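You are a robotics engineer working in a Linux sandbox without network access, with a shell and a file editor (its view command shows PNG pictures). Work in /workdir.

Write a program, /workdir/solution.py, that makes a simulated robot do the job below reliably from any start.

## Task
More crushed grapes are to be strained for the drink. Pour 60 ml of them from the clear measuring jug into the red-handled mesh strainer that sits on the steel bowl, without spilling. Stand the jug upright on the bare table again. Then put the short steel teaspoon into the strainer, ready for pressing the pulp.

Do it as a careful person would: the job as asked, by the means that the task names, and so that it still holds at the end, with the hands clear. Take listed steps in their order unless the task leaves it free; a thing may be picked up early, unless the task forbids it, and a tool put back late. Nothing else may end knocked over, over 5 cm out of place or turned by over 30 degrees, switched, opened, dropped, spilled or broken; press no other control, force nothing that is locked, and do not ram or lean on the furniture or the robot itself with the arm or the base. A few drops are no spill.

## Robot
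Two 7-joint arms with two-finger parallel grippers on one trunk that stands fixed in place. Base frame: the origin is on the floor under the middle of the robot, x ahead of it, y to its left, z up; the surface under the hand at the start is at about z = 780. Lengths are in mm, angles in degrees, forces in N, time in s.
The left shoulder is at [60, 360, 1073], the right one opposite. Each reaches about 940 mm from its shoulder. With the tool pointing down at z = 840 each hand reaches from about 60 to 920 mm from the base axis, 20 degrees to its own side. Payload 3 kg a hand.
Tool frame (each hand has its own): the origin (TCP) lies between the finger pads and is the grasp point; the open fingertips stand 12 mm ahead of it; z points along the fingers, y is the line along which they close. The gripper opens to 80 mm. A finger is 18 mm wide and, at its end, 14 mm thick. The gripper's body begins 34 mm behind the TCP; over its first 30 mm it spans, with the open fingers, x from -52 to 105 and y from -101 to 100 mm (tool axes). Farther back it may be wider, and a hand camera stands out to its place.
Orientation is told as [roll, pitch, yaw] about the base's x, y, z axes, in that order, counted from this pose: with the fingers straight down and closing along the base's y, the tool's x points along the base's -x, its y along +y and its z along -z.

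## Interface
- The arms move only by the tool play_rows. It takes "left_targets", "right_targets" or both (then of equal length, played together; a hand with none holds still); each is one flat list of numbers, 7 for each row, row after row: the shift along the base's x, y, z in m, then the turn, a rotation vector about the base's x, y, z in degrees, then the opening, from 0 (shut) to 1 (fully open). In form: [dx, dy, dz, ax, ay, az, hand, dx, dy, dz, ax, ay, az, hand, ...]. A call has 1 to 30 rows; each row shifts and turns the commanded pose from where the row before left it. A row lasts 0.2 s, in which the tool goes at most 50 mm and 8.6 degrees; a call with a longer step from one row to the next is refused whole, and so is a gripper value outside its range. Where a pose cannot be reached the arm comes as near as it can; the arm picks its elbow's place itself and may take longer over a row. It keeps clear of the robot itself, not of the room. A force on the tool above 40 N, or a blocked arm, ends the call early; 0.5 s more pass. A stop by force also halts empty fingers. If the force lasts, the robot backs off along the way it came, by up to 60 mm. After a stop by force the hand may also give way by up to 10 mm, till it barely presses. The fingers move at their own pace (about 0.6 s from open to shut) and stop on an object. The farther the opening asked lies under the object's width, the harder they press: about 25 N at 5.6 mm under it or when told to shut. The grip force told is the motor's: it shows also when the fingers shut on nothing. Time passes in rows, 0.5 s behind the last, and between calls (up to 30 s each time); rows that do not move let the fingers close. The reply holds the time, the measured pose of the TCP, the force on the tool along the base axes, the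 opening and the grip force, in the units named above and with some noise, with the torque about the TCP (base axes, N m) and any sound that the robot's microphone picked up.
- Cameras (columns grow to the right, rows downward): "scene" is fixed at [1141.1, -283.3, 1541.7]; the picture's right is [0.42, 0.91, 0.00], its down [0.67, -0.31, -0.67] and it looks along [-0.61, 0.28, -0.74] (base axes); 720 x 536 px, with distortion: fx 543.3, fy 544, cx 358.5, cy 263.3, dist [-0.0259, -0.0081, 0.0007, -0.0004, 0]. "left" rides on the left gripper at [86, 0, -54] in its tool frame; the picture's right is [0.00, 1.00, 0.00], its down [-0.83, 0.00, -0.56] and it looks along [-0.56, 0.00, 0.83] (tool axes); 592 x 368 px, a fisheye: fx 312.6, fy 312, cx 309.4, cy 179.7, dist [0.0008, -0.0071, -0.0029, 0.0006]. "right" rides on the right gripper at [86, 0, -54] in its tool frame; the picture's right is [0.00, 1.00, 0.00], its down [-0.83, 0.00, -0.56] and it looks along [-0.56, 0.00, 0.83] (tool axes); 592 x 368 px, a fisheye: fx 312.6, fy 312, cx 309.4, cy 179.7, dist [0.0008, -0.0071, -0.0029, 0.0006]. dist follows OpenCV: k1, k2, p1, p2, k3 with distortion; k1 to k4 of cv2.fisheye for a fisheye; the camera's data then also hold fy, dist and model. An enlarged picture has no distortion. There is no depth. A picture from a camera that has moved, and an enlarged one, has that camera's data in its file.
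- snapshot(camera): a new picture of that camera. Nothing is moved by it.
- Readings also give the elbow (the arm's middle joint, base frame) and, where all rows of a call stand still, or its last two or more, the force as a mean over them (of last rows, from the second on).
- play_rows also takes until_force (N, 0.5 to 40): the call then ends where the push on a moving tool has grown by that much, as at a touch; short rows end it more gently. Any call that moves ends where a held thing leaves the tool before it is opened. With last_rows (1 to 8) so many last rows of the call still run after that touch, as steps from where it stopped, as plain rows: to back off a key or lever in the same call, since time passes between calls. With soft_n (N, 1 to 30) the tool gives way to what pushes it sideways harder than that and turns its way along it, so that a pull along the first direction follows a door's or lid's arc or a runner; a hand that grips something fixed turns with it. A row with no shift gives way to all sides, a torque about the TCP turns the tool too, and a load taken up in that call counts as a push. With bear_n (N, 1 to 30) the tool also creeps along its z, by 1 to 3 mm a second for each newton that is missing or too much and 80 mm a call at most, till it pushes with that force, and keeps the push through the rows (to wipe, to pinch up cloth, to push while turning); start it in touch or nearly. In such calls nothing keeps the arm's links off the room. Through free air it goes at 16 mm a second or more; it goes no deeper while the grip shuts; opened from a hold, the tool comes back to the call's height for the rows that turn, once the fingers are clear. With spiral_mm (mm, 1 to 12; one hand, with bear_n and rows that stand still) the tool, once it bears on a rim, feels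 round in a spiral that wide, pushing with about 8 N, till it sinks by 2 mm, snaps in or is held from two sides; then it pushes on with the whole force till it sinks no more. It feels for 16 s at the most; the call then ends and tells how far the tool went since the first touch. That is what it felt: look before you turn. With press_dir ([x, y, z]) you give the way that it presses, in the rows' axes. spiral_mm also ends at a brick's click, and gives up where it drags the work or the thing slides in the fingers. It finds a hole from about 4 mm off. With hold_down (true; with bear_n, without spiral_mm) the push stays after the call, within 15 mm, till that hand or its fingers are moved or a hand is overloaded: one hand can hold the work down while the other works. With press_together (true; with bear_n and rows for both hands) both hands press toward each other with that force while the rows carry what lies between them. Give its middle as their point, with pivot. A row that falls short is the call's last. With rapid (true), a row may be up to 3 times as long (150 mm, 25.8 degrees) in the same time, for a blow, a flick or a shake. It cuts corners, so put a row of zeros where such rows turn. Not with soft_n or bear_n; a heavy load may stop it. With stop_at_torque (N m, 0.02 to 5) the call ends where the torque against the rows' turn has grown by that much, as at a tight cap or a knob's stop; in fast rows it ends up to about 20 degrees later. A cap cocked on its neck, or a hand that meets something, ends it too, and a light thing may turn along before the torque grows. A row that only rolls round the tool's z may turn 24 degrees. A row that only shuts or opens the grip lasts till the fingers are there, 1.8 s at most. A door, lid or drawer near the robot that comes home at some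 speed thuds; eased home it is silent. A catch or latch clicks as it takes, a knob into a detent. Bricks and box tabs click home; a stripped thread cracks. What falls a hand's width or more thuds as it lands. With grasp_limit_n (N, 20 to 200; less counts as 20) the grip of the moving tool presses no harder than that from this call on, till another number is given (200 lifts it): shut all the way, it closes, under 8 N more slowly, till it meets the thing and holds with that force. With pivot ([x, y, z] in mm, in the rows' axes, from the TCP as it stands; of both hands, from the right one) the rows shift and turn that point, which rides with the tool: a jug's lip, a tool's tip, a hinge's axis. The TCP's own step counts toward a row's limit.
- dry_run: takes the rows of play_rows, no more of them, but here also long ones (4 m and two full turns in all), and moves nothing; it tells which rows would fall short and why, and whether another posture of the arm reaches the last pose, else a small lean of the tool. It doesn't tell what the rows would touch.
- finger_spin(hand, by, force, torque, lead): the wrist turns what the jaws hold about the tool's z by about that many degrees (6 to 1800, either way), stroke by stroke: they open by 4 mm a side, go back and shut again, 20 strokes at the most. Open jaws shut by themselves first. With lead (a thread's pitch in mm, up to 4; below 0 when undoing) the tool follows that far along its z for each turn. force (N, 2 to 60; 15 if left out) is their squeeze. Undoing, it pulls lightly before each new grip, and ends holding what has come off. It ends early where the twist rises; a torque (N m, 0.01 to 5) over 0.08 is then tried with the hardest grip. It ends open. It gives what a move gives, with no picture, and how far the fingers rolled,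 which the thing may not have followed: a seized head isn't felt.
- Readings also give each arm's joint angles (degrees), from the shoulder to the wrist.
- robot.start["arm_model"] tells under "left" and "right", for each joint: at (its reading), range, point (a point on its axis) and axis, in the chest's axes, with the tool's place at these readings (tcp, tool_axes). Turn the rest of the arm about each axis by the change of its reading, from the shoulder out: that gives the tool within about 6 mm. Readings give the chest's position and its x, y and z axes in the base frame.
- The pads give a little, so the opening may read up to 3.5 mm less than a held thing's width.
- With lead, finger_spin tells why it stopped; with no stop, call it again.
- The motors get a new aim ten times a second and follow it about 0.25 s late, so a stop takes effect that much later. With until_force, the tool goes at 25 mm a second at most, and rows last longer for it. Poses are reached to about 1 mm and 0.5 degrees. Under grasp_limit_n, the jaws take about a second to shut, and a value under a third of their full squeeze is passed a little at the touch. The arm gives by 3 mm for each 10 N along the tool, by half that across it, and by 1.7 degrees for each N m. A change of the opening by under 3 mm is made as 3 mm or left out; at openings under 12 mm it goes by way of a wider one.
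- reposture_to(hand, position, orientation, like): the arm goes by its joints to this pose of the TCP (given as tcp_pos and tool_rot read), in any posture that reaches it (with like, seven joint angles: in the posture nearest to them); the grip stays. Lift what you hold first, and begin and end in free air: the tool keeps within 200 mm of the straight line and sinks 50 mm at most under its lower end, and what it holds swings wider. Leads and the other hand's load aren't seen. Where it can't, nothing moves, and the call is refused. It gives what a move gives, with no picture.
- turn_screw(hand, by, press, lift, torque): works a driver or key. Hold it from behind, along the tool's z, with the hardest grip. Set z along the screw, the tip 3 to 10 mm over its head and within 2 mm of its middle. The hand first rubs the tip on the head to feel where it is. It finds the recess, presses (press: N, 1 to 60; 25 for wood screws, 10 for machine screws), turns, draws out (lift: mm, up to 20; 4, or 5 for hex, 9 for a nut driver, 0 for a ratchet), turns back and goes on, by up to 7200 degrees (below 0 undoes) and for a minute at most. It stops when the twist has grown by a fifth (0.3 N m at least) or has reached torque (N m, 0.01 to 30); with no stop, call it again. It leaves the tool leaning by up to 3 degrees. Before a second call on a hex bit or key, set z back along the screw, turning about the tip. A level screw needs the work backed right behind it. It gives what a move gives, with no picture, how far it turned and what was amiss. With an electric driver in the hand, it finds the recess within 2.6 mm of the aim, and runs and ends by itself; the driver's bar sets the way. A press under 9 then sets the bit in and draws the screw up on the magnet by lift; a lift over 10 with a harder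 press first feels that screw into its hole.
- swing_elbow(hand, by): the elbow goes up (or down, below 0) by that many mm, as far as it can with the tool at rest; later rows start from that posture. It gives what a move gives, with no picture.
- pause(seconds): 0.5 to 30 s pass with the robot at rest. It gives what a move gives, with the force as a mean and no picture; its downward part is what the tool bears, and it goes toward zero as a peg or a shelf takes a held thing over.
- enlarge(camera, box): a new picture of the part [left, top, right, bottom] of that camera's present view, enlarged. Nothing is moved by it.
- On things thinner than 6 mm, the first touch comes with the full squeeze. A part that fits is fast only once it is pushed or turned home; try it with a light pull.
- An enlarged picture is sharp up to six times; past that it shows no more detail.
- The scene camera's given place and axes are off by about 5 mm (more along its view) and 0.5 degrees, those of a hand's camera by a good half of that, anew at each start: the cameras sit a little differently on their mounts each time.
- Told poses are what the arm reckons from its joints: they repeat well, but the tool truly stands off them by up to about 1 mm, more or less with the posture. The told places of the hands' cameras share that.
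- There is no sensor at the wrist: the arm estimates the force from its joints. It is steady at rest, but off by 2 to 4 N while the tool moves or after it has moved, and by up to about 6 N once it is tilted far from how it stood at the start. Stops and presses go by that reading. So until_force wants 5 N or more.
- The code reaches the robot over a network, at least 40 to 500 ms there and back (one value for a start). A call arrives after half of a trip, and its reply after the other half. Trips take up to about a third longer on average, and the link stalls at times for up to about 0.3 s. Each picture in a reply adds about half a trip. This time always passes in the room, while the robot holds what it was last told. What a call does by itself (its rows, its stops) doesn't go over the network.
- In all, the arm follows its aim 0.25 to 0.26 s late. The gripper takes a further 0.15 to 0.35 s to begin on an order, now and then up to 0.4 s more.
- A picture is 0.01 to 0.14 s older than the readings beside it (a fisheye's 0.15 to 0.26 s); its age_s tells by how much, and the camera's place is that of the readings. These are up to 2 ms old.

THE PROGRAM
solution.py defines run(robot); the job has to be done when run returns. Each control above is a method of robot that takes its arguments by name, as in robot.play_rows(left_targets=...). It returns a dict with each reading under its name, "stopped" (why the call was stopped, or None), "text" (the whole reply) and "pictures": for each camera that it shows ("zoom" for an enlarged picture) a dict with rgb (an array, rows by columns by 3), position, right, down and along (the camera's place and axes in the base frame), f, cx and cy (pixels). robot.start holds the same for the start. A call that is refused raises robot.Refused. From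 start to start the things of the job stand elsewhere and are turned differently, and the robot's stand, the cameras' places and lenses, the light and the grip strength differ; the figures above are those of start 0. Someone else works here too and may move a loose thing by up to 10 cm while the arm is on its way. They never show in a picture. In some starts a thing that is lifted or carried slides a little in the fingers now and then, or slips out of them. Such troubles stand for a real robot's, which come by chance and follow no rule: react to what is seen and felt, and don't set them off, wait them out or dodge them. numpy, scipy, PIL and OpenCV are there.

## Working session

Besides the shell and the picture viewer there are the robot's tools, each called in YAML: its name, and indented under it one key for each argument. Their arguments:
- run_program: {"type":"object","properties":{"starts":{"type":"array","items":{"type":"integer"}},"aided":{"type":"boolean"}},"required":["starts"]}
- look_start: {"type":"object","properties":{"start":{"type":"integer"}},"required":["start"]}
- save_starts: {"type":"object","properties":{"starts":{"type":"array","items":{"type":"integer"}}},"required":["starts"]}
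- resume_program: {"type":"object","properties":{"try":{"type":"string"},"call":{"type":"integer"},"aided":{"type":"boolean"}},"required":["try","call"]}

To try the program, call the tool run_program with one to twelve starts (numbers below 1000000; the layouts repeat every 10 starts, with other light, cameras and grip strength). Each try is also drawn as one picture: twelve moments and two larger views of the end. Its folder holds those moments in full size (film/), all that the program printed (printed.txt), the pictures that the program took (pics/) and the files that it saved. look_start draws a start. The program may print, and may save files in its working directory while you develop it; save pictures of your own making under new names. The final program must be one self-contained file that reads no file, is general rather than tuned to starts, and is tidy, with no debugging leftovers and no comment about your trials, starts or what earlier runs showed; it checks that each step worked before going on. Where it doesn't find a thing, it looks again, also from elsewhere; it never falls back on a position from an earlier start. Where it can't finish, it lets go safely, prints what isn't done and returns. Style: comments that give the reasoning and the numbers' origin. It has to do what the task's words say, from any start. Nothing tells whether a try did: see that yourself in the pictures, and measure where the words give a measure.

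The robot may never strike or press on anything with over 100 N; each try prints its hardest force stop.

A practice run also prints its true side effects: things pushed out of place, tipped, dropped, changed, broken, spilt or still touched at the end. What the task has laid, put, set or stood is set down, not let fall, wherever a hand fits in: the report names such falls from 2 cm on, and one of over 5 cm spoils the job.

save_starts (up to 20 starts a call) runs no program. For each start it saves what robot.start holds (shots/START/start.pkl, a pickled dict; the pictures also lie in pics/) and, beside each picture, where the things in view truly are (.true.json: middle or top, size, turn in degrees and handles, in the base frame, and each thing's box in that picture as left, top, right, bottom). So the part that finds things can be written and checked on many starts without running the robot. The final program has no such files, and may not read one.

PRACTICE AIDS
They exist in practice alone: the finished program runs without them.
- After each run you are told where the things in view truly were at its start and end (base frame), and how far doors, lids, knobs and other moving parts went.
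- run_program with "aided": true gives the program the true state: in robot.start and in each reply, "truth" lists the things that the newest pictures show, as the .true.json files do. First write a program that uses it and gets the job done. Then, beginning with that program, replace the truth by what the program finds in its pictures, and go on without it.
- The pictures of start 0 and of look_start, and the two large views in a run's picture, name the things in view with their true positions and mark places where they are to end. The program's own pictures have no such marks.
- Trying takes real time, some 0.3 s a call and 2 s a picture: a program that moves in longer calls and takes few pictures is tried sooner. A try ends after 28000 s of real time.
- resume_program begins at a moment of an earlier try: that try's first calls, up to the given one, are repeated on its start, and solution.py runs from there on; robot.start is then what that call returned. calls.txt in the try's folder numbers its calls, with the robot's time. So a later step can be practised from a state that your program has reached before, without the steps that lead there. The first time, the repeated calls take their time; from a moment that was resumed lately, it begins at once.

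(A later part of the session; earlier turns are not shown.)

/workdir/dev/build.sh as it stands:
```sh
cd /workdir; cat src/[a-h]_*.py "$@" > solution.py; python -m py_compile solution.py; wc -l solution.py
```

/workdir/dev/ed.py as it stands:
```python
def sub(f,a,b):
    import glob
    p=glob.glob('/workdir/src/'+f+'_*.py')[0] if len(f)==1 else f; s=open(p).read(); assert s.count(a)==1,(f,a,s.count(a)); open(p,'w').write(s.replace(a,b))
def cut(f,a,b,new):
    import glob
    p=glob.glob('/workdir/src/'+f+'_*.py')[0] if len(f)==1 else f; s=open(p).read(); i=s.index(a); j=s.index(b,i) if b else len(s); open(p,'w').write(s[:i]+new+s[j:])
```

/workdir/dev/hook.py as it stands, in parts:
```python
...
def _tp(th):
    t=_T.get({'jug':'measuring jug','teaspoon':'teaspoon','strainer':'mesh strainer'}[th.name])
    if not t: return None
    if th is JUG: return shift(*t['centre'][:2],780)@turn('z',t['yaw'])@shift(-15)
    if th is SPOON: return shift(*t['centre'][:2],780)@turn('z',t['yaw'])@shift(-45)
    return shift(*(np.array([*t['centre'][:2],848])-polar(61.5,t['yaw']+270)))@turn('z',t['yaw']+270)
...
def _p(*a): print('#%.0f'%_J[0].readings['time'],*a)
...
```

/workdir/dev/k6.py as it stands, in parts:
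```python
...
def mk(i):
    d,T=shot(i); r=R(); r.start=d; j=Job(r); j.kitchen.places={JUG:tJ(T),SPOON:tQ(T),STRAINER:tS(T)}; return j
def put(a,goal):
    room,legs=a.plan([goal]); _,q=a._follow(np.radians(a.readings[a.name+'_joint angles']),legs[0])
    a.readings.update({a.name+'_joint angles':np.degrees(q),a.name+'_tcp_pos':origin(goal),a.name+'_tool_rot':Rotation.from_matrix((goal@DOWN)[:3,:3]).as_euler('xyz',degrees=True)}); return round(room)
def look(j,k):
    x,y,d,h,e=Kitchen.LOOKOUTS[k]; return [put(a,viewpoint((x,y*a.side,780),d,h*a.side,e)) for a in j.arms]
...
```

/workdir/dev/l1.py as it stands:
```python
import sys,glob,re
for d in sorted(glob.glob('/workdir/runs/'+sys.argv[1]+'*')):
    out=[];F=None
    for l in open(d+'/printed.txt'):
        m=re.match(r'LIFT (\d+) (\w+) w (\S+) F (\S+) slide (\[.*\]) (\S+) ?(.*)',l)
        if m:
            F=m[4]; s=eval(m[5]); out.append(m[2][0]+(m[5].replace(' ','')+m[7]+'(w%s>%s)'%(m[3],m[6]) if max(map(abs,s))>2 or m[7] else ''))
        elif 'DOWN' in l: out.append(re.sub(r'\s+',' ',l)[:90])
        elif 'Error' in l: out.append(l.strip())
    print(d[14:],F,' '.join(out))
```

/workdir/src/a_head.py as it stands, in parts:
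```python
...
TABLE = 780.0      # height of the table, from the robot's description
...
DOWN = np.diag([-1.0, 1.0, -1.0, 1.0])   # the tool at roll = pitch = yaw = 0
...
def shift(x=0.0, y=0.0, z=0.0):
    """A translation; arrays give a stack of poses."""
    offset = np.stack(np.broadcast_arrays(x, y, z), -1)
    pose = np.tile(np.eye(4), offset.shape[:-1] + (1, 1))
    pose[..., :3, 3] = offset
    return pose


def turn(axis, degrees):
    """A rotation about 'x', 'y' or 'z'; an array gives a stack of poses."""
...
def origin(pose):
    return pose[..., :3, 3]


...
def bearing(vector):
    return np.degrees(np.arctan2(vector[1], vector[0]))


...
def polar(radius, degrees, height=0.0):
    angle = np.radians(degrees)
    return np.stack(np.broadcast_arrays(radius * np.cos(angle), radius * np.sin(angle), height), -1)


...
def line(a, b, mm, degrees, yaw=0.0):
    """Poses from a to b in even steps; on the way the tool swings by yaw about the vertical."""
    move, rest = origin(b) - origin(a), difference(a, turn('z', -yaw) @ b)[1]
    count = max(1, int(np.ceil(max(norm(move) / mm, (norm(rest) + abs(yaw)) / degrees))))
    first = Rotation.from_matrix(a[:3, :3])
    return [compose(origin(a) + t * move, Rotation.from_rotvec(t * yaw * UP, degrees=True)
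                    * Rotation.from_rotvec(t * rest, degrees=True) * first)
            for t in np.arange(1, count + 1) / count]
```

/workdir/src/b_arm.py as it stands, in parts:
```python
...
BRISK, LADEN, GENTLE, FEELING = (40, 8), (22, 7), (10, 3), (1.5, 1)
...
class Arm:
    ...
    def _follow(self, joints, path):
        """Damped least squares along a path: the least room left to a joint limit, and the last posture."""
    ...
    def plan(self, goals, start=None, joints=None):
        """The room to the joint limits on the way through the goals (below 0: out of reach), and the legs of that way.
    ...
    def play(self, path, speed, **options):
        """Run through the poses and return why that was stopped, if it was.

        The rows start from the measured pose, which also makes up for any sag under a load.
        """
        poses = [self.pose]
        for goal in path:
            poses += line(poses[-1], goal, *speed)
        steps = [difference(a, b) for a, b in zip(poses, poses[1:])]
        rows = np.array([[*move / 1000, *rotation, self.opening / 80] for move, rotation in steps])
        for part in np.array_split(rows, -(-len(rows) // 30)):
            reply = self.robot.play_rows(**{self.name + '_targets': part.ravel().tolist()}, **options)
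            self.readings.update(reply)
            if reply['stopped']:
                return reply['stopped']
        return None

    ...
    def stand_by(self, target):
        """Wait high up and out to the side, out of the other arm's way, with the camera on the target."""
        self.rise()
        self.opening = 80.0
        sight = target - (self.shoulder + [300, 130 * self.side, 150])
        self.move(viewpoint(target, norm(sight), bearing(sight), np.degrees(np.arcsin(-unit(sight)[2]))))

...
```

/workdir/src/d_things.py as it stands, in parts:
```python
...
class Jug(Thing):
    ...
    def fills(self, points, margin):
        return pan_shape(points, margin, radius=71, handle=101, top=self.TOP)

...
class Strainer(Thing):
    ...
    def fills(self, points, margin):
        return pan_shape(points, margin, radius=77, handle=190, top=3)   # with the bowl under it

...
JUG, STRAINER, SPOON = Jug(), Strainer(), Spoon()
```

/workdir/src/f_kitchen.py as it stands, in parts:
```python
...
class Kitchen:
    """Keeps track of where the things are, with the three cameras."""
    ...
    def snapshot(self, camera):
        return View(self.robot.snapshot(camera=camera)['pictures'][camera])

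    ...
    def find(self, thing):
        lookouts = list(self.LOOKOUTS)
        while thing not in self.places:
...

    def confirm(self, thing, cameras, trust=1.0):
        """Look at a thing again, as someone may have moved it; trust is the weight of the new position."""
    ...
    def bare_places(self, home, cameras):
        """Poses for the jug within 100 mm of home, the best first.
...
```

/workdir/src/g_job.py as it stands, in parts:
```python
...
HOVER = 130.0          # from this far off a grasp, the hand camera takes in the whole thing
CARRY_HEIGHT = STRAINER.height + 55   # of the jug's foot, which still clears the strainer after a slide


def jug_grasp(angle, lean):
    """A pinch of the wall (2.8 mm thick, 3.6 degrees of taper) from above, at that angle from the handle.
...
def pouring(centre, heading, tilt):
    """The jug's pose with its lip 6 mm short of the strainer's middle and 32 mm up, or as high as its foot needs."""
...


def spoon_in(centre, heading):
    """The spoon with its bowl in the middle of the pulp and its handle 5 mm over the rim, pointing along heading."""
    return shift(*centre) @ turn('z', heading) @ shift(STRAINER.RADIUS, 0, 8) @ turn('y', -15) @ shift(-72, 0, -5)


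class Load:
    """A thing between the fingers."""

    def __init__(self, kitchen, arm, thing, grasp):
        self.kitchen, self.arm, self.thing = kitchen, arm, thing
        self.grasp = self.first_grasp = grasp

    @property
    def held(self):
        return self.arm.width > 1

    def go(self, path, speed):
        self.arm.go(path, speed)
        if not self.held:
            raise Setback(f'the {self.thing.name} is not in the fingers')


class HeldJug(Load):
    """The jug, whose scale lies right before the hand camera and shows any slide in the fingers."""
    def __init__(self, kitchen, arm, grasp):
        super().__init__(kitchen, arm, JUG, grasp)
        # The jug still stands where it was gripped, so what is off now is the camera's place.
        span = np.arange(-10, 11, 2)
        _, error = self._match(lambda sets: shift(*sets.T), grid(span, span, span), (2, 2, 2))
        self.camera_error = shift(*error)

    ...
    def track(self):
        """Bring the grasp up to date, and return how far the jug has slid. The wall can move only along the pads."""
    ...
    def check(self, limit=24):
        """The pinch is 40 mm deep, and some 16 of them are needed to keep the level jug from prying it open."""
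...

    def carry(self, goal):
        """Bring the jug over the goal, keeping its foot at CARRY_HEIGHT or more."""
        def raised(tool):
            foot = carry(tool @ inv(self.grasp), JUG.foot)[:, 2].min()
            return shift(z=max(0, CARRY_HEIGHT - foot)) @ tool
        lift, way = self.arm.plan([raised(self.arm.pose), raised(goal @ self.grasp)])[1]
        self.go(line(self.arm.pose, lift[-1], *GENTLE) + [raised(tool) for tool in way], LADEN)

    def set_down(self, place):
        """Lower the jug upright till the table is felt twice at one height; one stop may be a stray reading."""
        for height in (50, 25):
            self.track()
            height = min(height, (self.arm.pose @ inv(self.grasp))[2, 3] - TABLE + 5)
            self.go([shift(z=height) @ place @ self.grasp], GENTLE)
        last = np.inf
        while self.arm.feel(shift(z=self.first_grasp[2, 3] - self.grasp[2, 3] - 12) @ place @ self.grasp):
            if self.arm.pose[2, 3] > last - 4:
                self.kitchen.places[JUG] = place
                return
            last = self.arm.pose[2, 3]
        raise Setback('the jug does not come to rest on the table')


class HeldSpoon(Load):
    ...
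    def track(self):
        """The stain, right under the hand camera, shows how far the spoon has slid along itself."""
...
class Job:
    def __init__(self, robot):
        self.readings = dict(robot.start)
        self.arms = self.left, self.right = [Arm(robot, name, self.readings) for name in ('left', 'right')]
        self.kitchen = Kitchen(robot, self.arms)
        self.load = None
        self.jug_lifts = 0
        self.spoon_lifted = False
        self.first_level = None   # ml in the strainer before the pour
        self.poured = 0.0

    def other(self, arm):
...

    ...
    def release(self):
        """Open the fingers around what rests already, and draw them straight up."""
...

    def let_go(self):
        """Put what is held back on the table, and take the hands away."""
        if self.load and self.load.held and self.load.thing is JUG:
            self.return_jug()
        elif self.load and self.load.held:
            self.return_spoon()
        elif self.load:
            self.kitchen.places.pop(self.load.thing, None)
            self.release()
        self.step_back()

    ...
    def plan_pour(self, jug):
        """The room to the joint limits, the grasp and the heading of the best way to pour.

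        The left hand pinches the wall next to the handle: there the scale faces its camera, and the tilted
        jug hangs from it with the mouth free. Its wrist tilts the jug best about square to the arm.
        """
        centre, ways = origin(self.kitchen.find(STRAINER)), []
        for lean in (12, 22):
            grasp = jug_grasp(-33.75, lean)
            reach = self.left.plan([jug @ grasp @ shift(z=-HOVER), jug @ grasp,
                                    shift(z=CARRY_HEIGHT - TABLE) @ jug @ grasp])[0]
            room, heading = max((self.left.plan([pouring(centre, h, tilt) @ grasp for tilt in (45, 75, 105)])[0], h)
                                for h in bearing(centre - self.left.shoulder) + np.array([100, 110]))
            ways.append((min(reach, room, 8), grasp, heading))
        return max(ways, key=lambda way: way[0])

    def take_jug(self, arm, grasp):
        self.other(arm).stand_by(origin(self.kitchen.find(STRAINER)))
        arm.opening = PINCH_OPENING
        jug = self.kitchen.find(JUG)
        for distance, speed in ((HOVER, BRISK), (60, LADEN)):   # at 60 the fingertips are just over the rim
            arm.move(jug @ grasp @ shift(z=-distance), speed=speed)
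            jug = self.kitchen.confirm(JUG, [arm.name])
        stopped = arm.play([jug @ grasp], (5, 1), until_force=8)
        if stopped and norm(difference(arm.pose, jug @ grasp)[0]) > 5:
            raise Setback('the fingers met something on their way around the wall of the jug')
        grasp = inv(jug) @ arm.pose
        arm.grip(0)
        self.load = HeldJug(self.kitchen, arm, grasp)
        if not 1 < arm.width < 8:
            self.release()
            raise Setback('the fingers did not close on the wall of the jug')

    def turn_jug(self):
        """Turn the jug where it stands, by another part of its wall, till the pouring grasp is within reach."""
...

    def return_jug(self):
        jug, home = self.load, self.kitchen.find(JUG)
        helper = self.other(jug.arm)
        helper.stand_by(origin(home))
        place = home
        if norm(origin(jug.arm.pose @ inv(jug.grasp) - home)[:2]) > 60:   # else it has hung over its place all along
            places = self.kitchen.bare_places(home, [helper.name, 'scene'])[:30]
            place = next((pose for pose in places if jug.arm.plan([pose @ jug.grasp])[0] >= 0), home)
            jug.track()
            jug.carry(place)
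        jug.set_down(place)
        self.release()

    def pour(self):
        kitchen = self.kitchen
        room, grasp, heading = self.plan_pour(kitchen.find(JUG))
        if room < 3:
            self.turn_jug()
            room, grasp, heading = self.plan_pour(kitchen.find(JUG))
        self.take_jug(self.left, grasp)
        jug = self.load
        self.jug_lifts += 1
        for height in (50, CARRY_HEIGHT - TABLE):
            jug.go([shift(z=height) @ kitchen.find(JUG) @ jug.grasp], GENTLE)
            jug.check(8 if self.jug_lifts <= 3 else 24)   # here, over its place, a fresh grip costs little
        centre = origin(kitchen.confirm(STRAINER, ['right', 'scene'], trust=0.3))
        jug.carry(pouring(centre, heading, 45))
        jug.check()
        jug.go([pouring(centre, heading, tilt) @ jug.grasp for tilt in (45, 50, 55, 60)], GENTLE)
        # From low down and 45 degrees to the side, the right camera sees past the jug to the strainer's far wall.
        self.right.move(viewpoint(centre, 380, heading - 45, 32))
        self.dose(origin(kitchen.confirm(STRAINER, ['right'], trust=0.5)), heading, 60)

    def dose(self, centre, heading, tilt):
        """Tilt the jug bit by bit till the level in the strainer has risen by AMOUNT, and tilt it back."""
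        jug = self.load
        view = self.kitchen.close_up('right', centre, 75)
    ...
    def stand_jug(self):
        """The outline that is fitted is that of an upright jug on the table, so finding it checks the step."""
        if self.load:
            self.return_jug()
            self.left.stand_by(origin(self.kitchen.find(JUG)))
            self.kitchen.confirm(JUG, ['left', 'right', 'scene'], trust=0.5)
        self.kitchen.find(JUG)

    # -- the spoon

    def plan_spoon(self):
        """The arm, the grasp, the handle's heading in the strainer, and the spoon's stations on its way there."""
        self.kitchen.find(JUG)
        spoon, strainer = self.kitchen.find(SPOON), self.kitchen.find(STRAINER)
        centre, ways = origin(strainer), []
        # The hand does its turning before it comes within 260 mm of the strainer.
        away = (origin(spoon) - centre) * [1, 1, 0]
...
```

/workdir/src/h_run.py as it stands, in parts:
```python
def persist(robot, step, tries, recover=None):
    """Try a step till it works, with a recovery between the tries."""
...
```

run_program:
  starts: [0,1,3,4,130,131,149,7]
  aided: true

```text
start 0: the program ran to its end; ended at 180 s after 110 calls; force stops 0; side effects: none; picture: runs/023_start0/film.png
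truly, at the start (base frame, mm): measuring jug middle [516.0, 4.0, 852.0], turned -24.0 degrees; mesh strainer middle [793.0, 21.0, 830.0], turned -112.0 degrees; dark wooden table top [870.0, 0.0, 780.0], turned -90.0 degrees; teaspoon middle [565.0, -220.0, 784.0], turned 12.0 degrees; black grape middle [724.0, 340.0, 791.0], turned -83.0 degrees; black grape middle [715.0, 364.0, 790.0], turned -174.0 degrees; black grape middle [710.0, 391.0, 791.0], turned 67.0 degrees; black grape middle [756.0, 336.0, 791.0], turned 39.0 degrees; black grape middle [728.0, 407.0, 790.0], turned 144.0 degrees; black grape middle [757.0, 369.0, 791.0], turned 119.0 degrees; grape dish middle [760.0, 375.0, 798.0], turned -90.0 degrees; black grape middle [755.0, 395.0, 790.0], turned -19.0 degrees; black grape middle [794.0, 331.0, 791.0], turned -145.0 degrees; black grape middle [786.0, 353.0, 790.0], turned -62.0 degrees; black grape middle [750.0, 422.0, 790.0], turned 12.0 degrees; black grape middle [780.0, 381.0, 791.0], turned -44.0 degrees
truly, at the end (base frame, mm): measuring jug middle [517.0, 4.0, 852.0], turned -24.0 degrees; mesh strainer middle [793.0, 21.0, 830.0], turned -112.0 degrees; dark wooden table top [870.0, 0.0, 780.0], turned -90.0 degrees; teaspoon middle [565.0, -220.0, 784.0], turned 12.0 degrees; steel bowl middle [845.0, -2.0, 812.0], turned -90.0 degrees; pineapple print placemat middle [848.0, 0.0, 781.0], its own corners [[668.0, 260.0, 781.0], [668.0, -260.0, 781.0], [1028.0, -260.0, 781.0], [1028.0, 260.0, 781.0]], 100% lying open; right table drawer middle [607.0, -310.0, 679.0], slid to 0.0 (shut 0.0, open 320.0); ice cube middle [740.0, -317.0, 792.0], turned 102.0 degrees; ice cube middle [714.0, -338.0, 792.0], turned -104.0 degrees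; ice cube middle [703.0, -367.0, 792.0], turned 148.0 degrees; ice cube middle [756.0, -346.0, 792.0], turned 146.0 degrees; ice dish middle [745.0, -365.0, 798.0], turned -90.0 degrees; ice cube middle [745.0, -378.0, 792.0], turned 132.0 degrees; ice cube middle [790.0, -351.0, 792.0], turned 3.0 degrees; ice cube middle [716.0, -402.0, 792.0], turned 147.0 degrees; black grape middle [724.0, 340.0, 791.0], turned -83.0 degrees
truly, parts that move: right table drawer slides from 0 (shut) to 320 (open) mm: 0 at the start, 0 to 0 on the way, 0 at the end

start 1: the program ran to its end; ended at 162 s after 110 calls; force stops 0; side effects: none; picture: runs/023_start1/film.png
truly, at the start (base frame, mm): measuring jug middle [510.0, 398.0, 852.0], turned 161.0 degrees; mesh strainer middle [793.0, 121.0, 830.0], turned -112.0 degrees; teaspoon middle [436.0, -189.0, 784.0], turned -92.0 degrees; ice cube middle [714.0, -239.0, 792.0], turned -104.0 degrees; ice cube middle [703.0, -267.0, 792.0], turned 148.0 degrees; ice cube middle [740.0, -217.0, 792.0], turned 102.0 degrees; ice cube middle [756.0, -246.0, 792.0], turned 146.0 degrees; ice dish middle [745.0, -265.0, 798.0], turned -90.0 degrees; ice cube middle [716.0, -302.0, 792.0], turned 147.0 degrees
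truly, at the end (base frame, mm): measuring jug middle [509.0, 399.0, 852.0], turned 161.0 degrees; mesh strainer middle [793.0, 121.0, 830.0], turned -112.0 degrees; teaspoon middle [436.0, -189.0, 784.0], turned -92.0 degrees; black grape middle [710.0, 491.0, 791.0], turned 67.0 degrees; black grape middle [715.0, 464.0, 790.0], turned -174.0 degrees; black grape middle [724.0, 440.0, 791.0], turned -83.0 degrees; black grape middle [728.0, 507.0, 790.0], turned 144.0 degrees; black grape middle [756.0, 435.0, 791.0], turned 39.0 degrees; black grape middle [757.0, 468.0, 791.0], turned 119.0 degrees; black grape middle [755.0, 495.0, 790.0], turned -19.0 degrees; grape dish middle [760.0, 475.0, 798.0], turned -90.0 degrees; black grape middle [750.0, 521.0, 790.0], turned 12.0 degrees; black grape middle [780.0, 481.0, 791.0], turned -44.0 degrees; black grape middle [786.0, 453.0, 790.0], turned -62.0 degrees; black grape middle [782.0, 517.0, 791.0], turned -5.0 degrees; kitchen scale tare button middle [694.0, 665.0, 799.0], slid to -0.0 (shut 0.0, open 2.0)
truly, parts that move: kitchen scale tare button slides from 0 (shut) to 2 (open) mm: -0 at the start, -0 to -0 on the way, -0 at the end

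start 3: the program ran to its end; ended at 198 s after 110 calls; force stops 0; side effects: none; picture: runs/023_start3/film.png
truly, at the start (base frame, mm): measuring jug middle [486.0, 443.0, 852.0], turned 144.0 degrees; mesh strainer middle [743.0, 121.0, 830.0], turned -112.0 degrees; dark wooden table top [820.0, 100.0, 780.0], turned -90.0 degrees; teaspoon middle [461.0, -33.0, 784.0], turned -88.0 degrees; ice cube middle [690.0, -217.0, 792.0], turned 102.0 degrees; ice cube middle [664.0, -239.0, 792.0], turned -104.0 degrees; ice cube middle [706.0, -246.0, 792.0], turned 146.0 degrees; ice cube middle [653.0, -267.0, 792.0], turned 148.0 degrees; ice dish middle [695.0, -265.0, 798.0], turned -90.0 degrees; ice cube middle [695.0, -278.0, 792.0], turned 132.0 degrees; ice cube middle [740.0, -251.0, 792.0], turned 3.0 degrees; ribbed glass middle [840.0, -235.0, 838.0], turned -90.0 degrees; ice cube middle [666.0, -302.0, 792.0], turned 147.0 degrees; ice cube middle [733.0, -290.0, 792.0], turned -3.0 degrees; ice cube middle [701.0, -311.0, 792.0], turned -140.0 degrees; ribbed glass middle [850.0, -330.0, 838.0], turned -73.0 degrees
truly, at the end (base frame, mm): measuring jug middle [483.0, 444.0, 852.0], turned 143.0 degrees; mesh strainer middle [743.0, 121.0, 830.0], turned -112.0 degrees; dark wooden table top [820.0, 100.0, 780.0], turned -90.0 degrees; teaspoon middle [461.0, -33.0, 784.0], turned -88.0 degrees; black grape middle [660.0, 491.0, 791.0], turned 67.0 degrees; black grape middle [665.0, 464.0, 790.0], turned -174.0 degrees; black grape middle [678.0, 507.0, 790.0], turned 144.0 degrees; black grape middle [674.0, 440.0, 791.0], turned -83.0 degrees; black grape middle [700.0, 521.0, 790.0], turned 12.0 degrees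; black grape middle [705.0, 495.0, 790.0], turned -19.0 degrees; black grape middle [707.0, 468.0, 791.0], turned 119.0 degrees; grape dish middle [710.0, 475.0, 798.0], turned -90.0 degrees; black grape middle [706.0, 435.0, 791.0], turned 39.0 degrees; kitchen scale tare button middle [644.0, 665.0, 799.0], slid to -0.0 (shut 0.0, open 2.0); black grape middle [730.0, 481.0, 791.0], turned -44.0 degrees; black grape middle [732.0, 517.0, 791.0], turned -5.0 degrees
truly, parts that move: kitchen scale tare button slides from 0 (shut) to 2 (open) mm: -0 at the start, -0 to -0 on the way, -0 at the end

start 4: the program ran to its end; ended at 163 s after 110 calls; force stops 0; side effects: none; picture: runs/023_start4/film.png
truly, at the start (base frame, mm): measuring jug middle [466.0, 187.0, 852.0], turned -101.0 degrees; mesh strainer middle [743.0, 71.0, 830.0], turned -112.0 degrees; dark wooden table top [820.0, 50.0, 780.0], turned -90.0 degrees; teaspoon middle [462.0, -296.0, 784.0], turned 176.0 degrees; ice cube middle [653.0, -317.0, 792.0], turned 148.0 degrees; ice cube middle [664.0, -289.0, 792.0], turned -104.0 degrees; ice cube middle [690.0, -267.0, 792.0], turned 102.0 degrees; ice cube middle [666.0, -352.0, 792.0], turned 147.0 degrees; ice dish middle [695.0, -315.0, 798.0], turned -90.0 degrees; ice cube middle [695.0, -328.0, 792.0], turned 132.0 degrees; ice cube middle [706.0, -296.0, 792.0], turned 146.0 degrees; ice cube middle [701.0, -361.0, 792.0], turned -140.0 degrees; black grape middle [674.0, 390.0, 791.0], turned -83.0 degrees; ice cube middle [740.0, -301.0, 792.0], turned 3.0 degrees; ice cube middle [733.0, -340.0, 792.0], turned -3.0 degrees; black grape middle [706.0, 385.0, 791.0], turned 39.0 degrees
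truly, at the end (base frame, mm): measuring jug middle [467.0, 186.0, 852.0], turned -101.0 degrees; mesh strainer middle [743.0, 71.0, 830.0], turned -112.0 degrees; dark wooden table top [820.0, 50.0, 780.0], turned -90.0 degrees; teaspoon middle [462.0, -296.0, 784.0], turned 176.0 degrees; black grape middle [674.0, 390.0, 791.0], turned -83.0 degrees; black grape middle [665.0, 414.0, 790.0], turned -174.0 degrees; black grape middle [706.0, 385.0, 791.0], turned 39.0 degrees; black grape middle [660.0, 441.0, 791.0], turned 67.0 degrees; black grape middle [707.0, 418.0, 791.0], turned 119.0 degrees; steel bowl middle [795.0, 48.0, 812.0], turned -90.0 degrees; black grape middle [744.0, 381.0, 791.0], turned -145.0 degrees; grape dish middle [710.0, 425.0, 798.0], turned -90.0 degrees; black grape middle [678.0, 457.0, 790.0], turned 144.0 degrees; pineapple print placemat middle [798.0, 50.0, 781.0], its own corners [[618.0, 310.0, 781.0], [618.0, -210.0, 781.0], [978.0, -210.0, 781.0], [978.0, 310.0, 781.0]], 100% lying open; black grape middle [736.0, 403.0, 790.0], turned -62.0 degrees; black grape middle [705.0, 445.0, 790.0], turned -19.0 degrees

start 130: the program ran to its end; ended at 186 s after 110 calls; force stops 0; side effects: none; picture: runs/023_start130/film.png
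truly, at the start (base frame, mm): measuring jug middle [516.0, 4.0, 852.0], turned -24.0 degrees; mesh strainer middle [793.0, 21.0, 830.0], turned -112.0 degrees; dark wooden table top [870.0, 0.0, 780.0], turned -90.0 degrees; teaspoon middle [565.0, -220.0, 784.0], turned 11.0 degrees; ice cube middle [714.0, -339.0, 792.0], turned -104.0 degrees; black grape middle [724.0, 340.0, 791.0], turned -83.0 degrees; ice cube middle [703.0, -367.0, 792.0], turned 148.0 degrees; black grape middle [715.0, 364.0, 790.0], turned -174.0 degrees; ice cube middle [740.0, -317.0, 792.0], turned 102.0 degrees; black grape middle [756.0, 335.0, 791.0], turned 39.0 degrees; black grape middle [710.0, 391.0, 791.0], turned 67.0 degrees; ice cube middle [716.0, -402.0, 792.0], turned 147.0 degrees; ice dish middle [745.0, -365.0, 798.0], turned -90.0 degrees; ice cube middle [756.0, -346.0, 792.0], turned 146.0 degrees; ice cube middle [745.0, -378.0, 792.0], turned 132.0 degrees; black grape middle [757.0, 368.0, 791.0], turned 119.0 degrees
truly, at the end (base frame, mm): measuring jug middle [519.0, 4.0, 852.0], turned -24.0 degrees; mesh strainer middle [793.0, 21.0, 830.0], turned -112.0 degrees; dark wooden table top [870.0, 0.0, 780.0], turned -90.0 degrees; teaspoon middle [565.0, -220.0, 784.0], turned 11.0 degrees; steel bowl middle [845.0, -2.0, 812.0], turned -90.0 degrees; pineapple print placemat middle [848.0, 0.0, 781.0], its own corners [[668.0, 260.0, 781.0], [668.0, -260.0, 781.0], [1028.0, -260.0, 781.0], [1028.0, 260.0, 781.0]], 100% lying open; right table drawer middle [607.0, -310.0, 679.0], slid to 0.0 (shut 0.0, open 320.0); ice cube middle [740.0, -317.0, 792.0], turned 102.0 degrees; ice cube middle [714.0, -339.0, 792.0], turned -104.0 degrees; ice cube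 middle [703.0, -367.0, 792.0], turned 148.0 degrees; ice cube middle [756.0, -346.0, 792.0], turned 146.0 degrees; ice dish middle [745.0, -365.0, 798.0], turned -90.0 degrees; ice cube middle [745.0, -378.0, 792.0], turned 132.0 degrees; ice cube middle [790.0, -351.0, 792.0], turned 3.0 degrees; ice cube middle [716.0, -402.0, 792.0], turned 147.0 degrees; ice cube middle [751.0, -411.0, 792.0], turned -140.0 degrees
truly, parts that move: right table drawer slides from 0 (shut) to 320 (open) mm: 0 at the start, 0 to 0 on the way, 0 at the end

start 131: the program ran to its end; ended at 179 s after 110 calls; force stops 0; side effects: none; picture: runs/023_start131/film.png
truly, at the start (base frame, mm): measuring jug middle [510.0, 398.0, 852.0], turned 161.0 degrees; mesh strainer middle [793.0, 121.0, 830.0], turned -112.0 degrees; teaspoon middle [436.0, -189.0, 784.0], turned -92.0 degrees; ice cube middle [714.0, -239.0, 792.0], turned -104.0 degrees; ice cube middle [740.0, -217.0, 792.0], turned 102.0 degrees; ice cube middle [703.0, -267.0, 792.0], turned 148.0 degrees; ice cube middle [756.0, -246.0, 792.0], turned 146.0 degrees; ice dish middle [745.0, -265.0, 798.0], turned -90.0 degrees; ice cube middle [745.0, -278.0, 792.0], turned 132.0 degrees; ice cube middle [716.0, -302.0, 792.0], turned 147.0 degrees; ice cube middle [790.0, -251.0, 792.0], turned 3.0 degrees; ice cube middle [751.0, -311.0, 792.0], turned -140.0 degrees; ice cube middle [783.0, -290.0, 792.0], turned -3.0 degrees; ribbed glass middle [890.0, -235.0, 838.0], turned -90.0 degrees; black grape middle [724.0, 440.0, 791.0], turned -83.0 degrees; black grape middle [715.0, 464.0, 790.0], turned -174.0 degrees
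truly, at the end (base frame, mm): measuring jug middle [508.0, 399.0, 852.0], turned 160.0 degrees; mesh strainer middle [793.0, 121.0, 830.0], turned -112.0 degrees; teaspoon middle [436.0, -189.0, 784.0], turned -92.0 degrees; grape dish middle [760.0, 475.0, 798.0], turned -90.0 degrees; kitchen scale middle [780.0, 720.0, 789.0], turned -90.0 degrees; sugar pot middle [915.0, 470.0, 803.0], turned -90.0 degrees
truly, parts that move: kitchen scale tare button slides from 0 (shut) to 2 (open) mm: -0 at the start, -0 to -0 on the way, -0 at the end

start 149: the program ran to its end; ended at 162 s after 110 calls; force stops 0; side effects: none; picture: runs/023_start149/film.png
truly, at the start (base frame, mm): measuring jug middle [452.0, 318.0, 852.0], turned 50.0 degrees; mesh strainer middle [743.0, 71.0, 830.0], turned -112.0 degrees; teaspoon middle [450.0, -279.0, 784.0], turned 167.0 degrees; black grape middle [674.0, 390.0, 791.0], turned -83.0 degrees; black grape middle [665.0, 414.0, 790.0], turned -174.0 degrees; black grape middle [660.0, 441.0, 791.0], turned 67.0 degrees; black grape middle [706.0, 385.0, 791.0], turned 39.0 degrees; black grape middle [707.0, 418.0, 791.0], turned 119.0 degrees; grape dish middle [710.0, 425.0, 798.0], turned -90.0 degrees; black grape middle [678.0, 457.0, 790.0], turned 144.0 degrees; black grape middle [705.0, 445.0, 790.0], turned -19.0 degrees; black grape middle [744.0, 381.0, 791.0], turned -145.0 degrees; black grape middle [736.0, 403.0, 790.0], turned -62.0 degrees; black grape middle [730.0, 431.0, 791.0], turned -44.0 degrees; black grape middle [700.0, 471.0, 790.0], turned 12.0 degrees; black grape middle [757.0, 419.0, 790.0], turned 50.0 degrees
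truly, at the end (base frame, mm): measuring jug middle [454.0, 319.0, 852.0], turned 50.0 degrees; mesh strainer middle [743.0, 71.0, 830.0], turned -112.0 degrees; teaspoon middle [450.0, -279.0, 784.0], turned 167.0 degrees; black grape middle [674.0, 390.0, 791.0], turned -83.0 degrees; black grape middle [665.0, 414.0, 790.0], turned -174.0 degrees; black grape middle [660.0, 441.0, 791.0], turned 67.0 degrees; black grape middle [706.0, 385.0, 791.0], turned 39.0 degrees; black grape middle [678.0, 457.0, 790.0], turned 144.0 degrees; black grape middle [707.0, 418.0, 791.0], turned 119.0 degrees; grape dish middle [710.0, 425.0, 798.0], turned -90.0 degrees; black grape middle [705.0, 445.0, 790.0], turned -19.0 degrees; black grape middle [700.0, 471.0, 790.0], turned 12.0 degrees; black grape middle [736.0, 403.0, 790.0], turned -62.0 degrees; black grape middle [744.0, 381.0, 791.0], turned -145.0 degrees; black grape middle [730.0, 431.0, 791.0], turned -44.0 degrees; black grape middle [732.0, 467.0, 791.0], turned -5.0 degrees

start 7: the program ran to its end; ended at 189 s after 110 calls; force stops 0; side effects: none; picture: runs/023_start7/film.png
truly, at the start (base frame, mm): measuring jug middle [398.0, 407.0, 852.0], turned 153.0 degrees; mesh strainer middle [693.0, 71.0, 830.0], turned -112.0 degrees; dark wooden table top [770.0, 50.0, 780.0], turned -90.0 degrees; teaspoon middle [423.0, -240.0, 784.0], turned 103.0 degrees; black grape middle [624.0, 390.0, 791.0], turned -83.0 degrees; black grape middle [615.0, 414.0, 790.0], turned -174.0 degrees; black grape middle [656.0, 385.0, 791.0], turned 39.0 degrees; black grape middle [610.0, 441.0, 791.0], turned 67.0 degrees; black grape middle [657.0, 418.0, 791.0], turned 119.0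 degrees; grape dish middle [660.0, 425.0, 798.0], turned -90.0 degrees; black grape middle [694.0, 381.0, 791.0], turned -145.0 degrees; black grape middle [686.0, 403.0, 790.0], turned -62.0 degrees; black grape middle [628.0, 457.0, 790.0], turned 144.0 degrees; black grape middle [655.0, 445.0, 790.0], turned -19.0 degrees; black grape middle [680.0, 431.0, 791.0], turned -44.0 degrees; ice cube middle [640.0, -267.0, 792.0], turned 102.0 degrees
truly, at the end (base frame, mm): measuring jug middle [397.0, 408.0, 852.0], turned 153.0 degrees; mesh strainer middle [693.0, 71.0, 830.0], turned -112.0 degrees; teaspoon middle [423.0, -240.0, 784.0], turned 103.0 degrees; black grape middle [610.0, 441.0, 791.0], turned 67.0 degrees; black grape middle [615.0, 414.0, 790.0], turned -174.0 degrees; black grape middle [628.0, 457.0, 790.0], turned 144.0 degrees; black grape middle [624.0, 390.0, 791.0], turned -83.0 degrees; kitchen scale tare button middle [594.0, 615.0, 799.0], slid to -0.0 (shut 0.0, open 2.0); black grape middle [650.0, 471.0, 790.0], turned 12.0 degrees; black grape middle [655.0, 445.0, 790.0], turned -19.0 degrees; black grape middle [657.0, 418.0, 791.0], turned 119.0 degrees; grape dish middle [660.0, 425.0, 798.0], turned -90.0 degrees; black grape middle [656.0, 385.0, 791.0], turned 39.0 degrees; black grape middle [680.0, 431.0, 791.0], turned -44.0 degrees; black grape middle [682.0, 467.0, 791.0], turned -5.0 degrees; black grape middle [686.0, 403.0, 790.0], turned -62.0 degrees
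truly, parts that move: kitchen scale tare button slides from 0 (shut) to 2 (open) mm: -0 at the start, -0 to -0 on the way, -0 at the end
```

```bash
cd /workdir; python dev/l1.py 023
```

```text
023_start0 25.4 l l[4,0,12](w2.9>2.9) l l l l l l l l[4,0,18](w2.9>2.9) l l
023_start1 37.0 l l l l l l l l l l l l
023_start130 22.6 l l l[1,0,10](w3.0>3.0) l l[2,0,12](w3.0>3.0) l l l l l l l
023_start131 26.0 l l[1,-1,8](w2.9>2.9) l l l l l l l[3,-1,17](w2.9>2.9) l l l
023_start149 39.9 l l l l l[0,0,7](w2.8>2.8) l l l l l l l
023_start3 21.6 l l[6,0,29](w2.9>2.9) l[8,-1,27](w2.9>2.9) l l[1,0,9](w3.2>2.9) l l[6,0,29](w2.9>2.9) l l l l l
023_start4 22.5 l l l l l l l[6,-1,20](w3.1>3.1) l l l l l
023_start7 43.6 l l l l l l l l l l l l
```

```bash
cd /workdir && cp -r src dev/src_v21 && cd dev && python - <<'EOF'
from ed import *
sub('a','''            for t in np.arange(1, count + 1) / count]
''','''            for t in np.arange(1, count + 1) / count]


def subdivide(path, step):
    return np.array(path[:1] + [pose for a, b in zip(path, path[1:]) for pose in line(a, b, *step)])
''')
sub('b','''        poses = [self.pose]
        for goal in path:
            poses += line(poses[-1], goal, *speed)
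''','''        poses = subdivide([self.pose, *path], speed)
''')
sub('g','''CARRY_HEIGHT = STRAINER.height + 55   # of the jug's foot, which still clears the strainer after a slide
''','''LIFT = 45.0            # of the carried jug: clear of spoon and mat, and less than the 5 cm that a thing may fall
''')
sub('g','''def spoon_in(centre, heading):''','''def around(strainer, jug):
    """The jug's pose, moved away from the strainer till its handle, 101 mm long, clears that at any yaw."""
    step = shift(*polar(2, bearing(origin(jug - strainer))))
    while STRAINER.fills(origin(inv(strainer) @ jug), 115):
        jug = step @ jug
    return jug


def approach(strainer, heading):
    """The jug's poses before the pour: upright beside the bowl on the robot's side, tilted there, and at the rim."""
    place = shift(*origin(strainer)[:2], TABLE + LIFT) @ shift(*polar(100, heading + 120))
    beside = around(strainer, place @ turn('z', heading + 180))
    ready = shift(z=15) @ pouring(origin(strainer), heading, 45)
    return np.array([beside, shift(*origin(beside - ready)[:2]) @ ready, ready])


def spoon_in(centre, heading):''')
sub('g','''        super().__init__(kitchen, arm, JUG, grasp)
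''','''        super().__init__(kitchen, arm, JUG, grasp)
        self.strainer = kitchen.find(STRAINER)
        self.retreat = []   # while it is tilted: the poses that lead down beside the bowl
''')
cut('g','    def carry(self, goal):','        last = np.inf','''    def carry(self, place):
        """Take the upright jug low over the table, and around the strainer, till it hangs over the place."""
        ends = [shift(z=TABLE + LIFT - pose[2, 3]) @ pose for pose in (self.pose, place)]
        way = self.arm.plan([pose @ self.grasp for pose in ends])[1][1]
        poses = subdivide([ends[0] @ self.grasp, *way], LADEN) @ inv(self.grasp)
        poses[:, :3, 3] = np.linspace(*map(origin, ends), len(poses))   # it turns about its own axis
        self.go([around(self.strainer, pose) @ self.grasp for pose in poses], LADEN)

    def set_down(self, place):
        """Lower the jug upright till the table is felt twice at one height; one stop may be a stray reading."""
        self.track()
        self.go([shift(z=min(20, self.pose[2, 3] - TABLE + 5)) @ place @ self.grasp], GENTLE)
''')
sub('g','''    @property
    def held(self):''','''    @property
    def pose(self):
        return self.arm.pose @ inv(self.grasp)

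    @property
    def held(self):''')
sub('g','''        self.jug_lifts = 0
''','''        self.jug_home = None      # where the jug stood, while it is away from there
        self.jug_lifts = 0
''')
cut('g','        centre, ways = origin(self.kitchen.find(STRAINER)), []\n        for lean in (12, 22):','    def take_jug','''        strainer, ways = self.kitchen.find(STRAINER), []
        centre = origin(strainer)
        for lean in (12, 22):
            grasp = jug_grasp(-33.75, lean)
            room, heading = max((self.left.plan([pouring(centre, h, tilt) @ grasp for tilt in (45, 75, 105)])[0], h)
                                for h in bearing(centre - self.left.shoulder) + np.array([100, 110]))
            reach = self.left.plan([jug @ grasp @ shift(z=-HOVER), jug @ grasp,
                                    approach(strainer, heading)[0] @ grasp])[0]
            ways.append((min(reach, room, 8), grasp, heading))
        return max(ways, key=lambda way: way[0])

''')
cut('g','    def return_jug(self):','        # From low down and 45','''    def return_jug(self):
        jug, helper = self.load, self.other(self.load.arm)
        place = home = self.kitchen.find(JUG) if self.jug_home is None else self.jug_home
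        helper.stand_by(origin(home))
        if norm(origin(jug.pose - home)[:2]) > 60:   # else it has hung over its place all along
            places = self.kitchen.bare_places(home, [helper.name, 'scene'])[:30]
            place = next((pose for pose in places if jug.arm.plan([pose @ jug.grasp])[0] >= 0), home)
            while jug.retreat:
                jug.track()
                jug.go([jug.retreat[-1] @ jug.grasp], LADEN)
                jug.retreat.pop()
            jug.track()
            jug.carry(place)
        jug.set_down(place)
        self.jug_home = None
        self.release()

    def pour(self):
        kitchen = self.kitchen
        room, grasp, heading = self.plan_pour(kitchen.find(JUG))
        if room < 3:
            self.turn_jug()
            room, grasp, heading = self.plan_pour(kitchen.find(JUG))
        self.take_jug(self.left, grasp)
        jug, strainer = self.load, kitchen.confirm(STRAINER, ['right', 'scene'], trust=0.3)
        centre, (beside, tilted, ready) = origin(strainer), approach(strainer, heading)
        if self.jug_home is None:
            self.jug_home = kitchen.find(JUG)
        self.jug_lifts += 1
        jug.carry(beside)
        jug.check(15 if self.jug_lifts <= 2 else 24)   # so far a fresh grip costs little
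        jug.retreat = [beside, tilted]
        jug.go([tilted @ jug.grasp, ready @ jug.grasp], LADEN)
        jug.check()
        jug.go([pouring(centre, heading, tilt) @ jug.grasp for tilt in (50, 55, 60)], GENTLE)
''')
cut('g','        if self.load:\n            self.return_jug()\n            self.left','    # -- the spoon','''        if self.jug_home is not None:
            if not self.load:   # it has slipped out on the way back, maybe onto the mat
                self.take_jug(self.left, self.plan_pour(self.kitchen.find(JUG))[1])
            self.return_jug()
            self.left.stand_by(origin(self.kitchen.find(JUG)))
            self.kitchen.confirm(JUG, ['left', 'right', 'scene'], trust=0.5)
        self.kitchen.find(JUG)

''')
EOF
cat k6.py | head -40; cat k9.py | head -40
```

```text
from lib import *
class R: pass
def mk(i):
    d,T=shot(i); r=R(); r.start=d; j=Job(r); j.kitchen.places={JUG:tJ(T),SPOON:tQ(T),STRAINER:tS(T)}; return j
def put(a,goal):
    room,legs=a.plan([goal]); _,q=a._follow(np.radians(a.readings[a.name+'_joint angles']),legs[0])
    a.readings.update({a.name+'_joint angles':np.degrees(q),a.name+'_tcp_pos':origin(goal),a.name+'_tool_rot':Rotation.from_matrix((goal@DOWN)[:3,:3]).as_euler('xyz',degrees=True)}); return round(room)
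def look(j,k):
    x,y,d,h,e=Kitchen.LOOKOUTS[k]; return [put(a,viewpoint((x,y*a.side,780),d,h*a.side,e)) for a in j.arms]
if __name__=='__main__':
  for i in range(10):
    j=mk(i); L=[look(j,k) for k in (0,1,2,0)]; t=time.time(); r=j.plan_pour(j.kitchen.places[JUG]); t1=time.time()-t
    for a in j.arms: a.move=lambda g,a=a:L.append(put(a,g)); a.stand_by(origin(j.kitchen.places[STRAINER])); a.stand_by(origin(j.kitchen.places[JUG]))
    t=time.time(); s=j.plan_spoon(); print(i,L,'pour',round(r[0]),round(r[1][2,3]),round(r[2]),'%.1fs'%t1,'spoon',s[0].name,round(s[2]),s[3][0][2,3]-780,'%.1fs'%(time.time()-t))
from k6 import *
rng=np.random.default_rng(int(sys.argv[1])); R=[]
for n in range(60):
    i=rng.integers(10); j=mk(i); look(j,0); S=origin(j.kitchen.places[STRAINER]); K=j.kitchen.places
    if sys.argv[2]=='J':
        K[JUG]=shift(S[0]-rng.uniform(230,380),rng.uniform(-100,530),780)@turn('z',rng.uniform(-180,180)); r=j.plan_pour(K[JUG])[0]; R.append(r)
        if r<3:
            def tk(a,g): raise StopIteration(a.name)
            j.take_jug=tk
            try: j.turn_jug()
            except Exception as e: print(i,err(K[JUG],np.eye(4)),round(r),e)
        continue
    for a in j.arms: a.move=lambda g,a=a:put(a,g); a.stand_by(origin(K[JUG]))
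    while 1:
        Q=shift(S[0]-rng.uniform(220,420),rng.uniform(-420,250),780)@turn('z',rng.uniform(-180,180))@shift(-45)
        if norm(origin(Q@shift(45)-K[JUG]))>190: break
    K[SPOON]=Q; t=time.time()
    try:
        a,g,h,st=j.plan_spoon(); r=a.plan(list(np.array([shift(z=130)@Q,Q,*st,spoon_in(S,h)])@g))[0]
    except Impasse: r=-9
    R.append(r)
    if r<12: print(i,err(Q,np.eye(4)),round(r),a.name,'%.0fs'%(time.time()-t))
print(np.percentile(R,[0,5,10,25,50]).round())
```

```bash
cd /workdir/dev && python - <<'EOF'
from ed import *
sub('g','''            self.return_jug()
            self.left.stand_by(origin(self.kitchen.find(JUG)))
''','''            self.return_jug()
        if JUG in self.kitchen.places:
            self.left.stand_by(origin(self.kitchen.find(JUG)))
''')
sub('g','''        self.go([around(self.strainer, pose) @ self.grasp for pose in poses], LADEN)''','''        strainer = self.kitchen.places.get(STRAINER, self.strainer)
        self.go([around(strainer, pose) @ self.grasp for pose in poses], LADEN)''')
EOF
cat > k11.py <<'EOF'
from k6 import *
def run_path(a,path):
    q=np.radians(a.readings[a.name+'_joint angles']); room,q=a._follow(q,subdivide([a.pose,*path],(40,10))[1:]); goal=path[-1]
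    a.readings.update({a.name+'_joint angles':np.degrees(q),a.name+'_tcp_pos':origin(goal),a.name+'_tool_rot':Rotation.from_matrix((goal@DOWN)[:3,:3]).as_euler('xyz',degrees=True)}); return round(room)
def sim(j):
    K=j.kitchen.places; a=j.left; r,g,h=j.plan_pour(K[JUG]); J=K[JUG]
    if r<3: return 'turn',round(r)
    L=[put(a,J@g@shift(z=-130)),put(a,J@g)]
    H=HeldJug.__new__(HeldJug); Load.__init__(H,j.kitchen,a,JUG,g); H.strainer=K[STRAINER]; n=[]
    def go(p,s): n.append(len(subdivide([a.pose,*p],s))); L.append(run_path(a,p))
    H.go=go
    b,t,rd=approach(K[STRAINER],h); H.carry(b); go([t@g,rd@g],LADEN); go([pouring(origin(K[STRAINER]),h,x)@g for x in (60,80,100,80,60,45)],LADEN); go([t@g,b@g],LADEN); H.carry(J)
    return round(r),round(g[2,3]),round(h),origin(b-K[STRAINER]).round()[:2],L,n[:2]
if __name__=='__main__':
  for i in list(range(10))+[10,11,13]:
    j=mk(i); look(j,0); print(i,*sim(j))
EOF
python k11.py
```

```text
0 8 117 85 [-175.  -83.] [40, 43, 45, 33, 20, 50, 60] [16, 17]
1 8 117 92 [-163. -101.] [28, 32, 27, 52, 44, 60, 28] [40, 17]
2 8 117 87 [-171.  -88.] [19, 16, 17, 54, 40, 54, 18] [24, 17]
3 8 117 91 [-165.  -97.] [28, 34, 19, 51, 51, 50, 19] [41, 17]
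4 8 117 87 [-171.  -88.] [14, 13, 14, 52, 29, 53, 14] [25, 17]
5 8 117 87 [-173.  -88.] [34, 25, 28, 47, 22, 53, 36] [22, 17]
6 8 117 86 [-175.  -84.] [31, 31, 32, 45, 57, 45, 33] [34, 17]
7 8 117 86 [-173.  -83.] [20, 16, 13, 45, 57, 45, 12] [40, 17]
8 turn 1
9 8 117 87 [-171.  -88.] [24, 11, 16, 40, 16, 53, 15] [29, 17]
10 8 117 85 [-175.  -83.] [40, 45, 47, 34, 21, 50, 60] [16, 17]
11 8 117 92 [-163. -101.] [28, 32, 27, 52, 44, 60, 28] [40, 17]
13 8 122 91 [-165.  -97.] [29, 37, 17, 45, 46, 43, 18] [41, 17]
```

```bash
cd /workdir && cat > dev/cycles.py <<'EOF'

# carries the jug to the strainer and back several times before the real job
def _main(robot):
    job=Job(robot); cf=Kitchen.confirm
    def quick(s,th,cams,trust=1):
        if th is JUG: s.snapshot('left')
        s.places[th]=_tp(th); return s.places[th]
    Kitchen.confirm=quick; job.dose=lambda *a:None
    for n in range(4):
        _p('cycle',n); job.jug_lifts=0
        persist(robot,job.pour,8,job.let_go); persist(robot,job.stand_jug,8,job.let_go)
    Kitchen.confirm=cf; del job.dose; job.jug_lifts=0
    for step in (job.pour,job.stand_jug,job.lay_spoon): persist(robot,step,8,job.let_go)
    job.let_go(); print('Done')
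EOF
bash dev/build.sh dev/hook.py dev/cycles.py
```

```text
1194 solution.py
```

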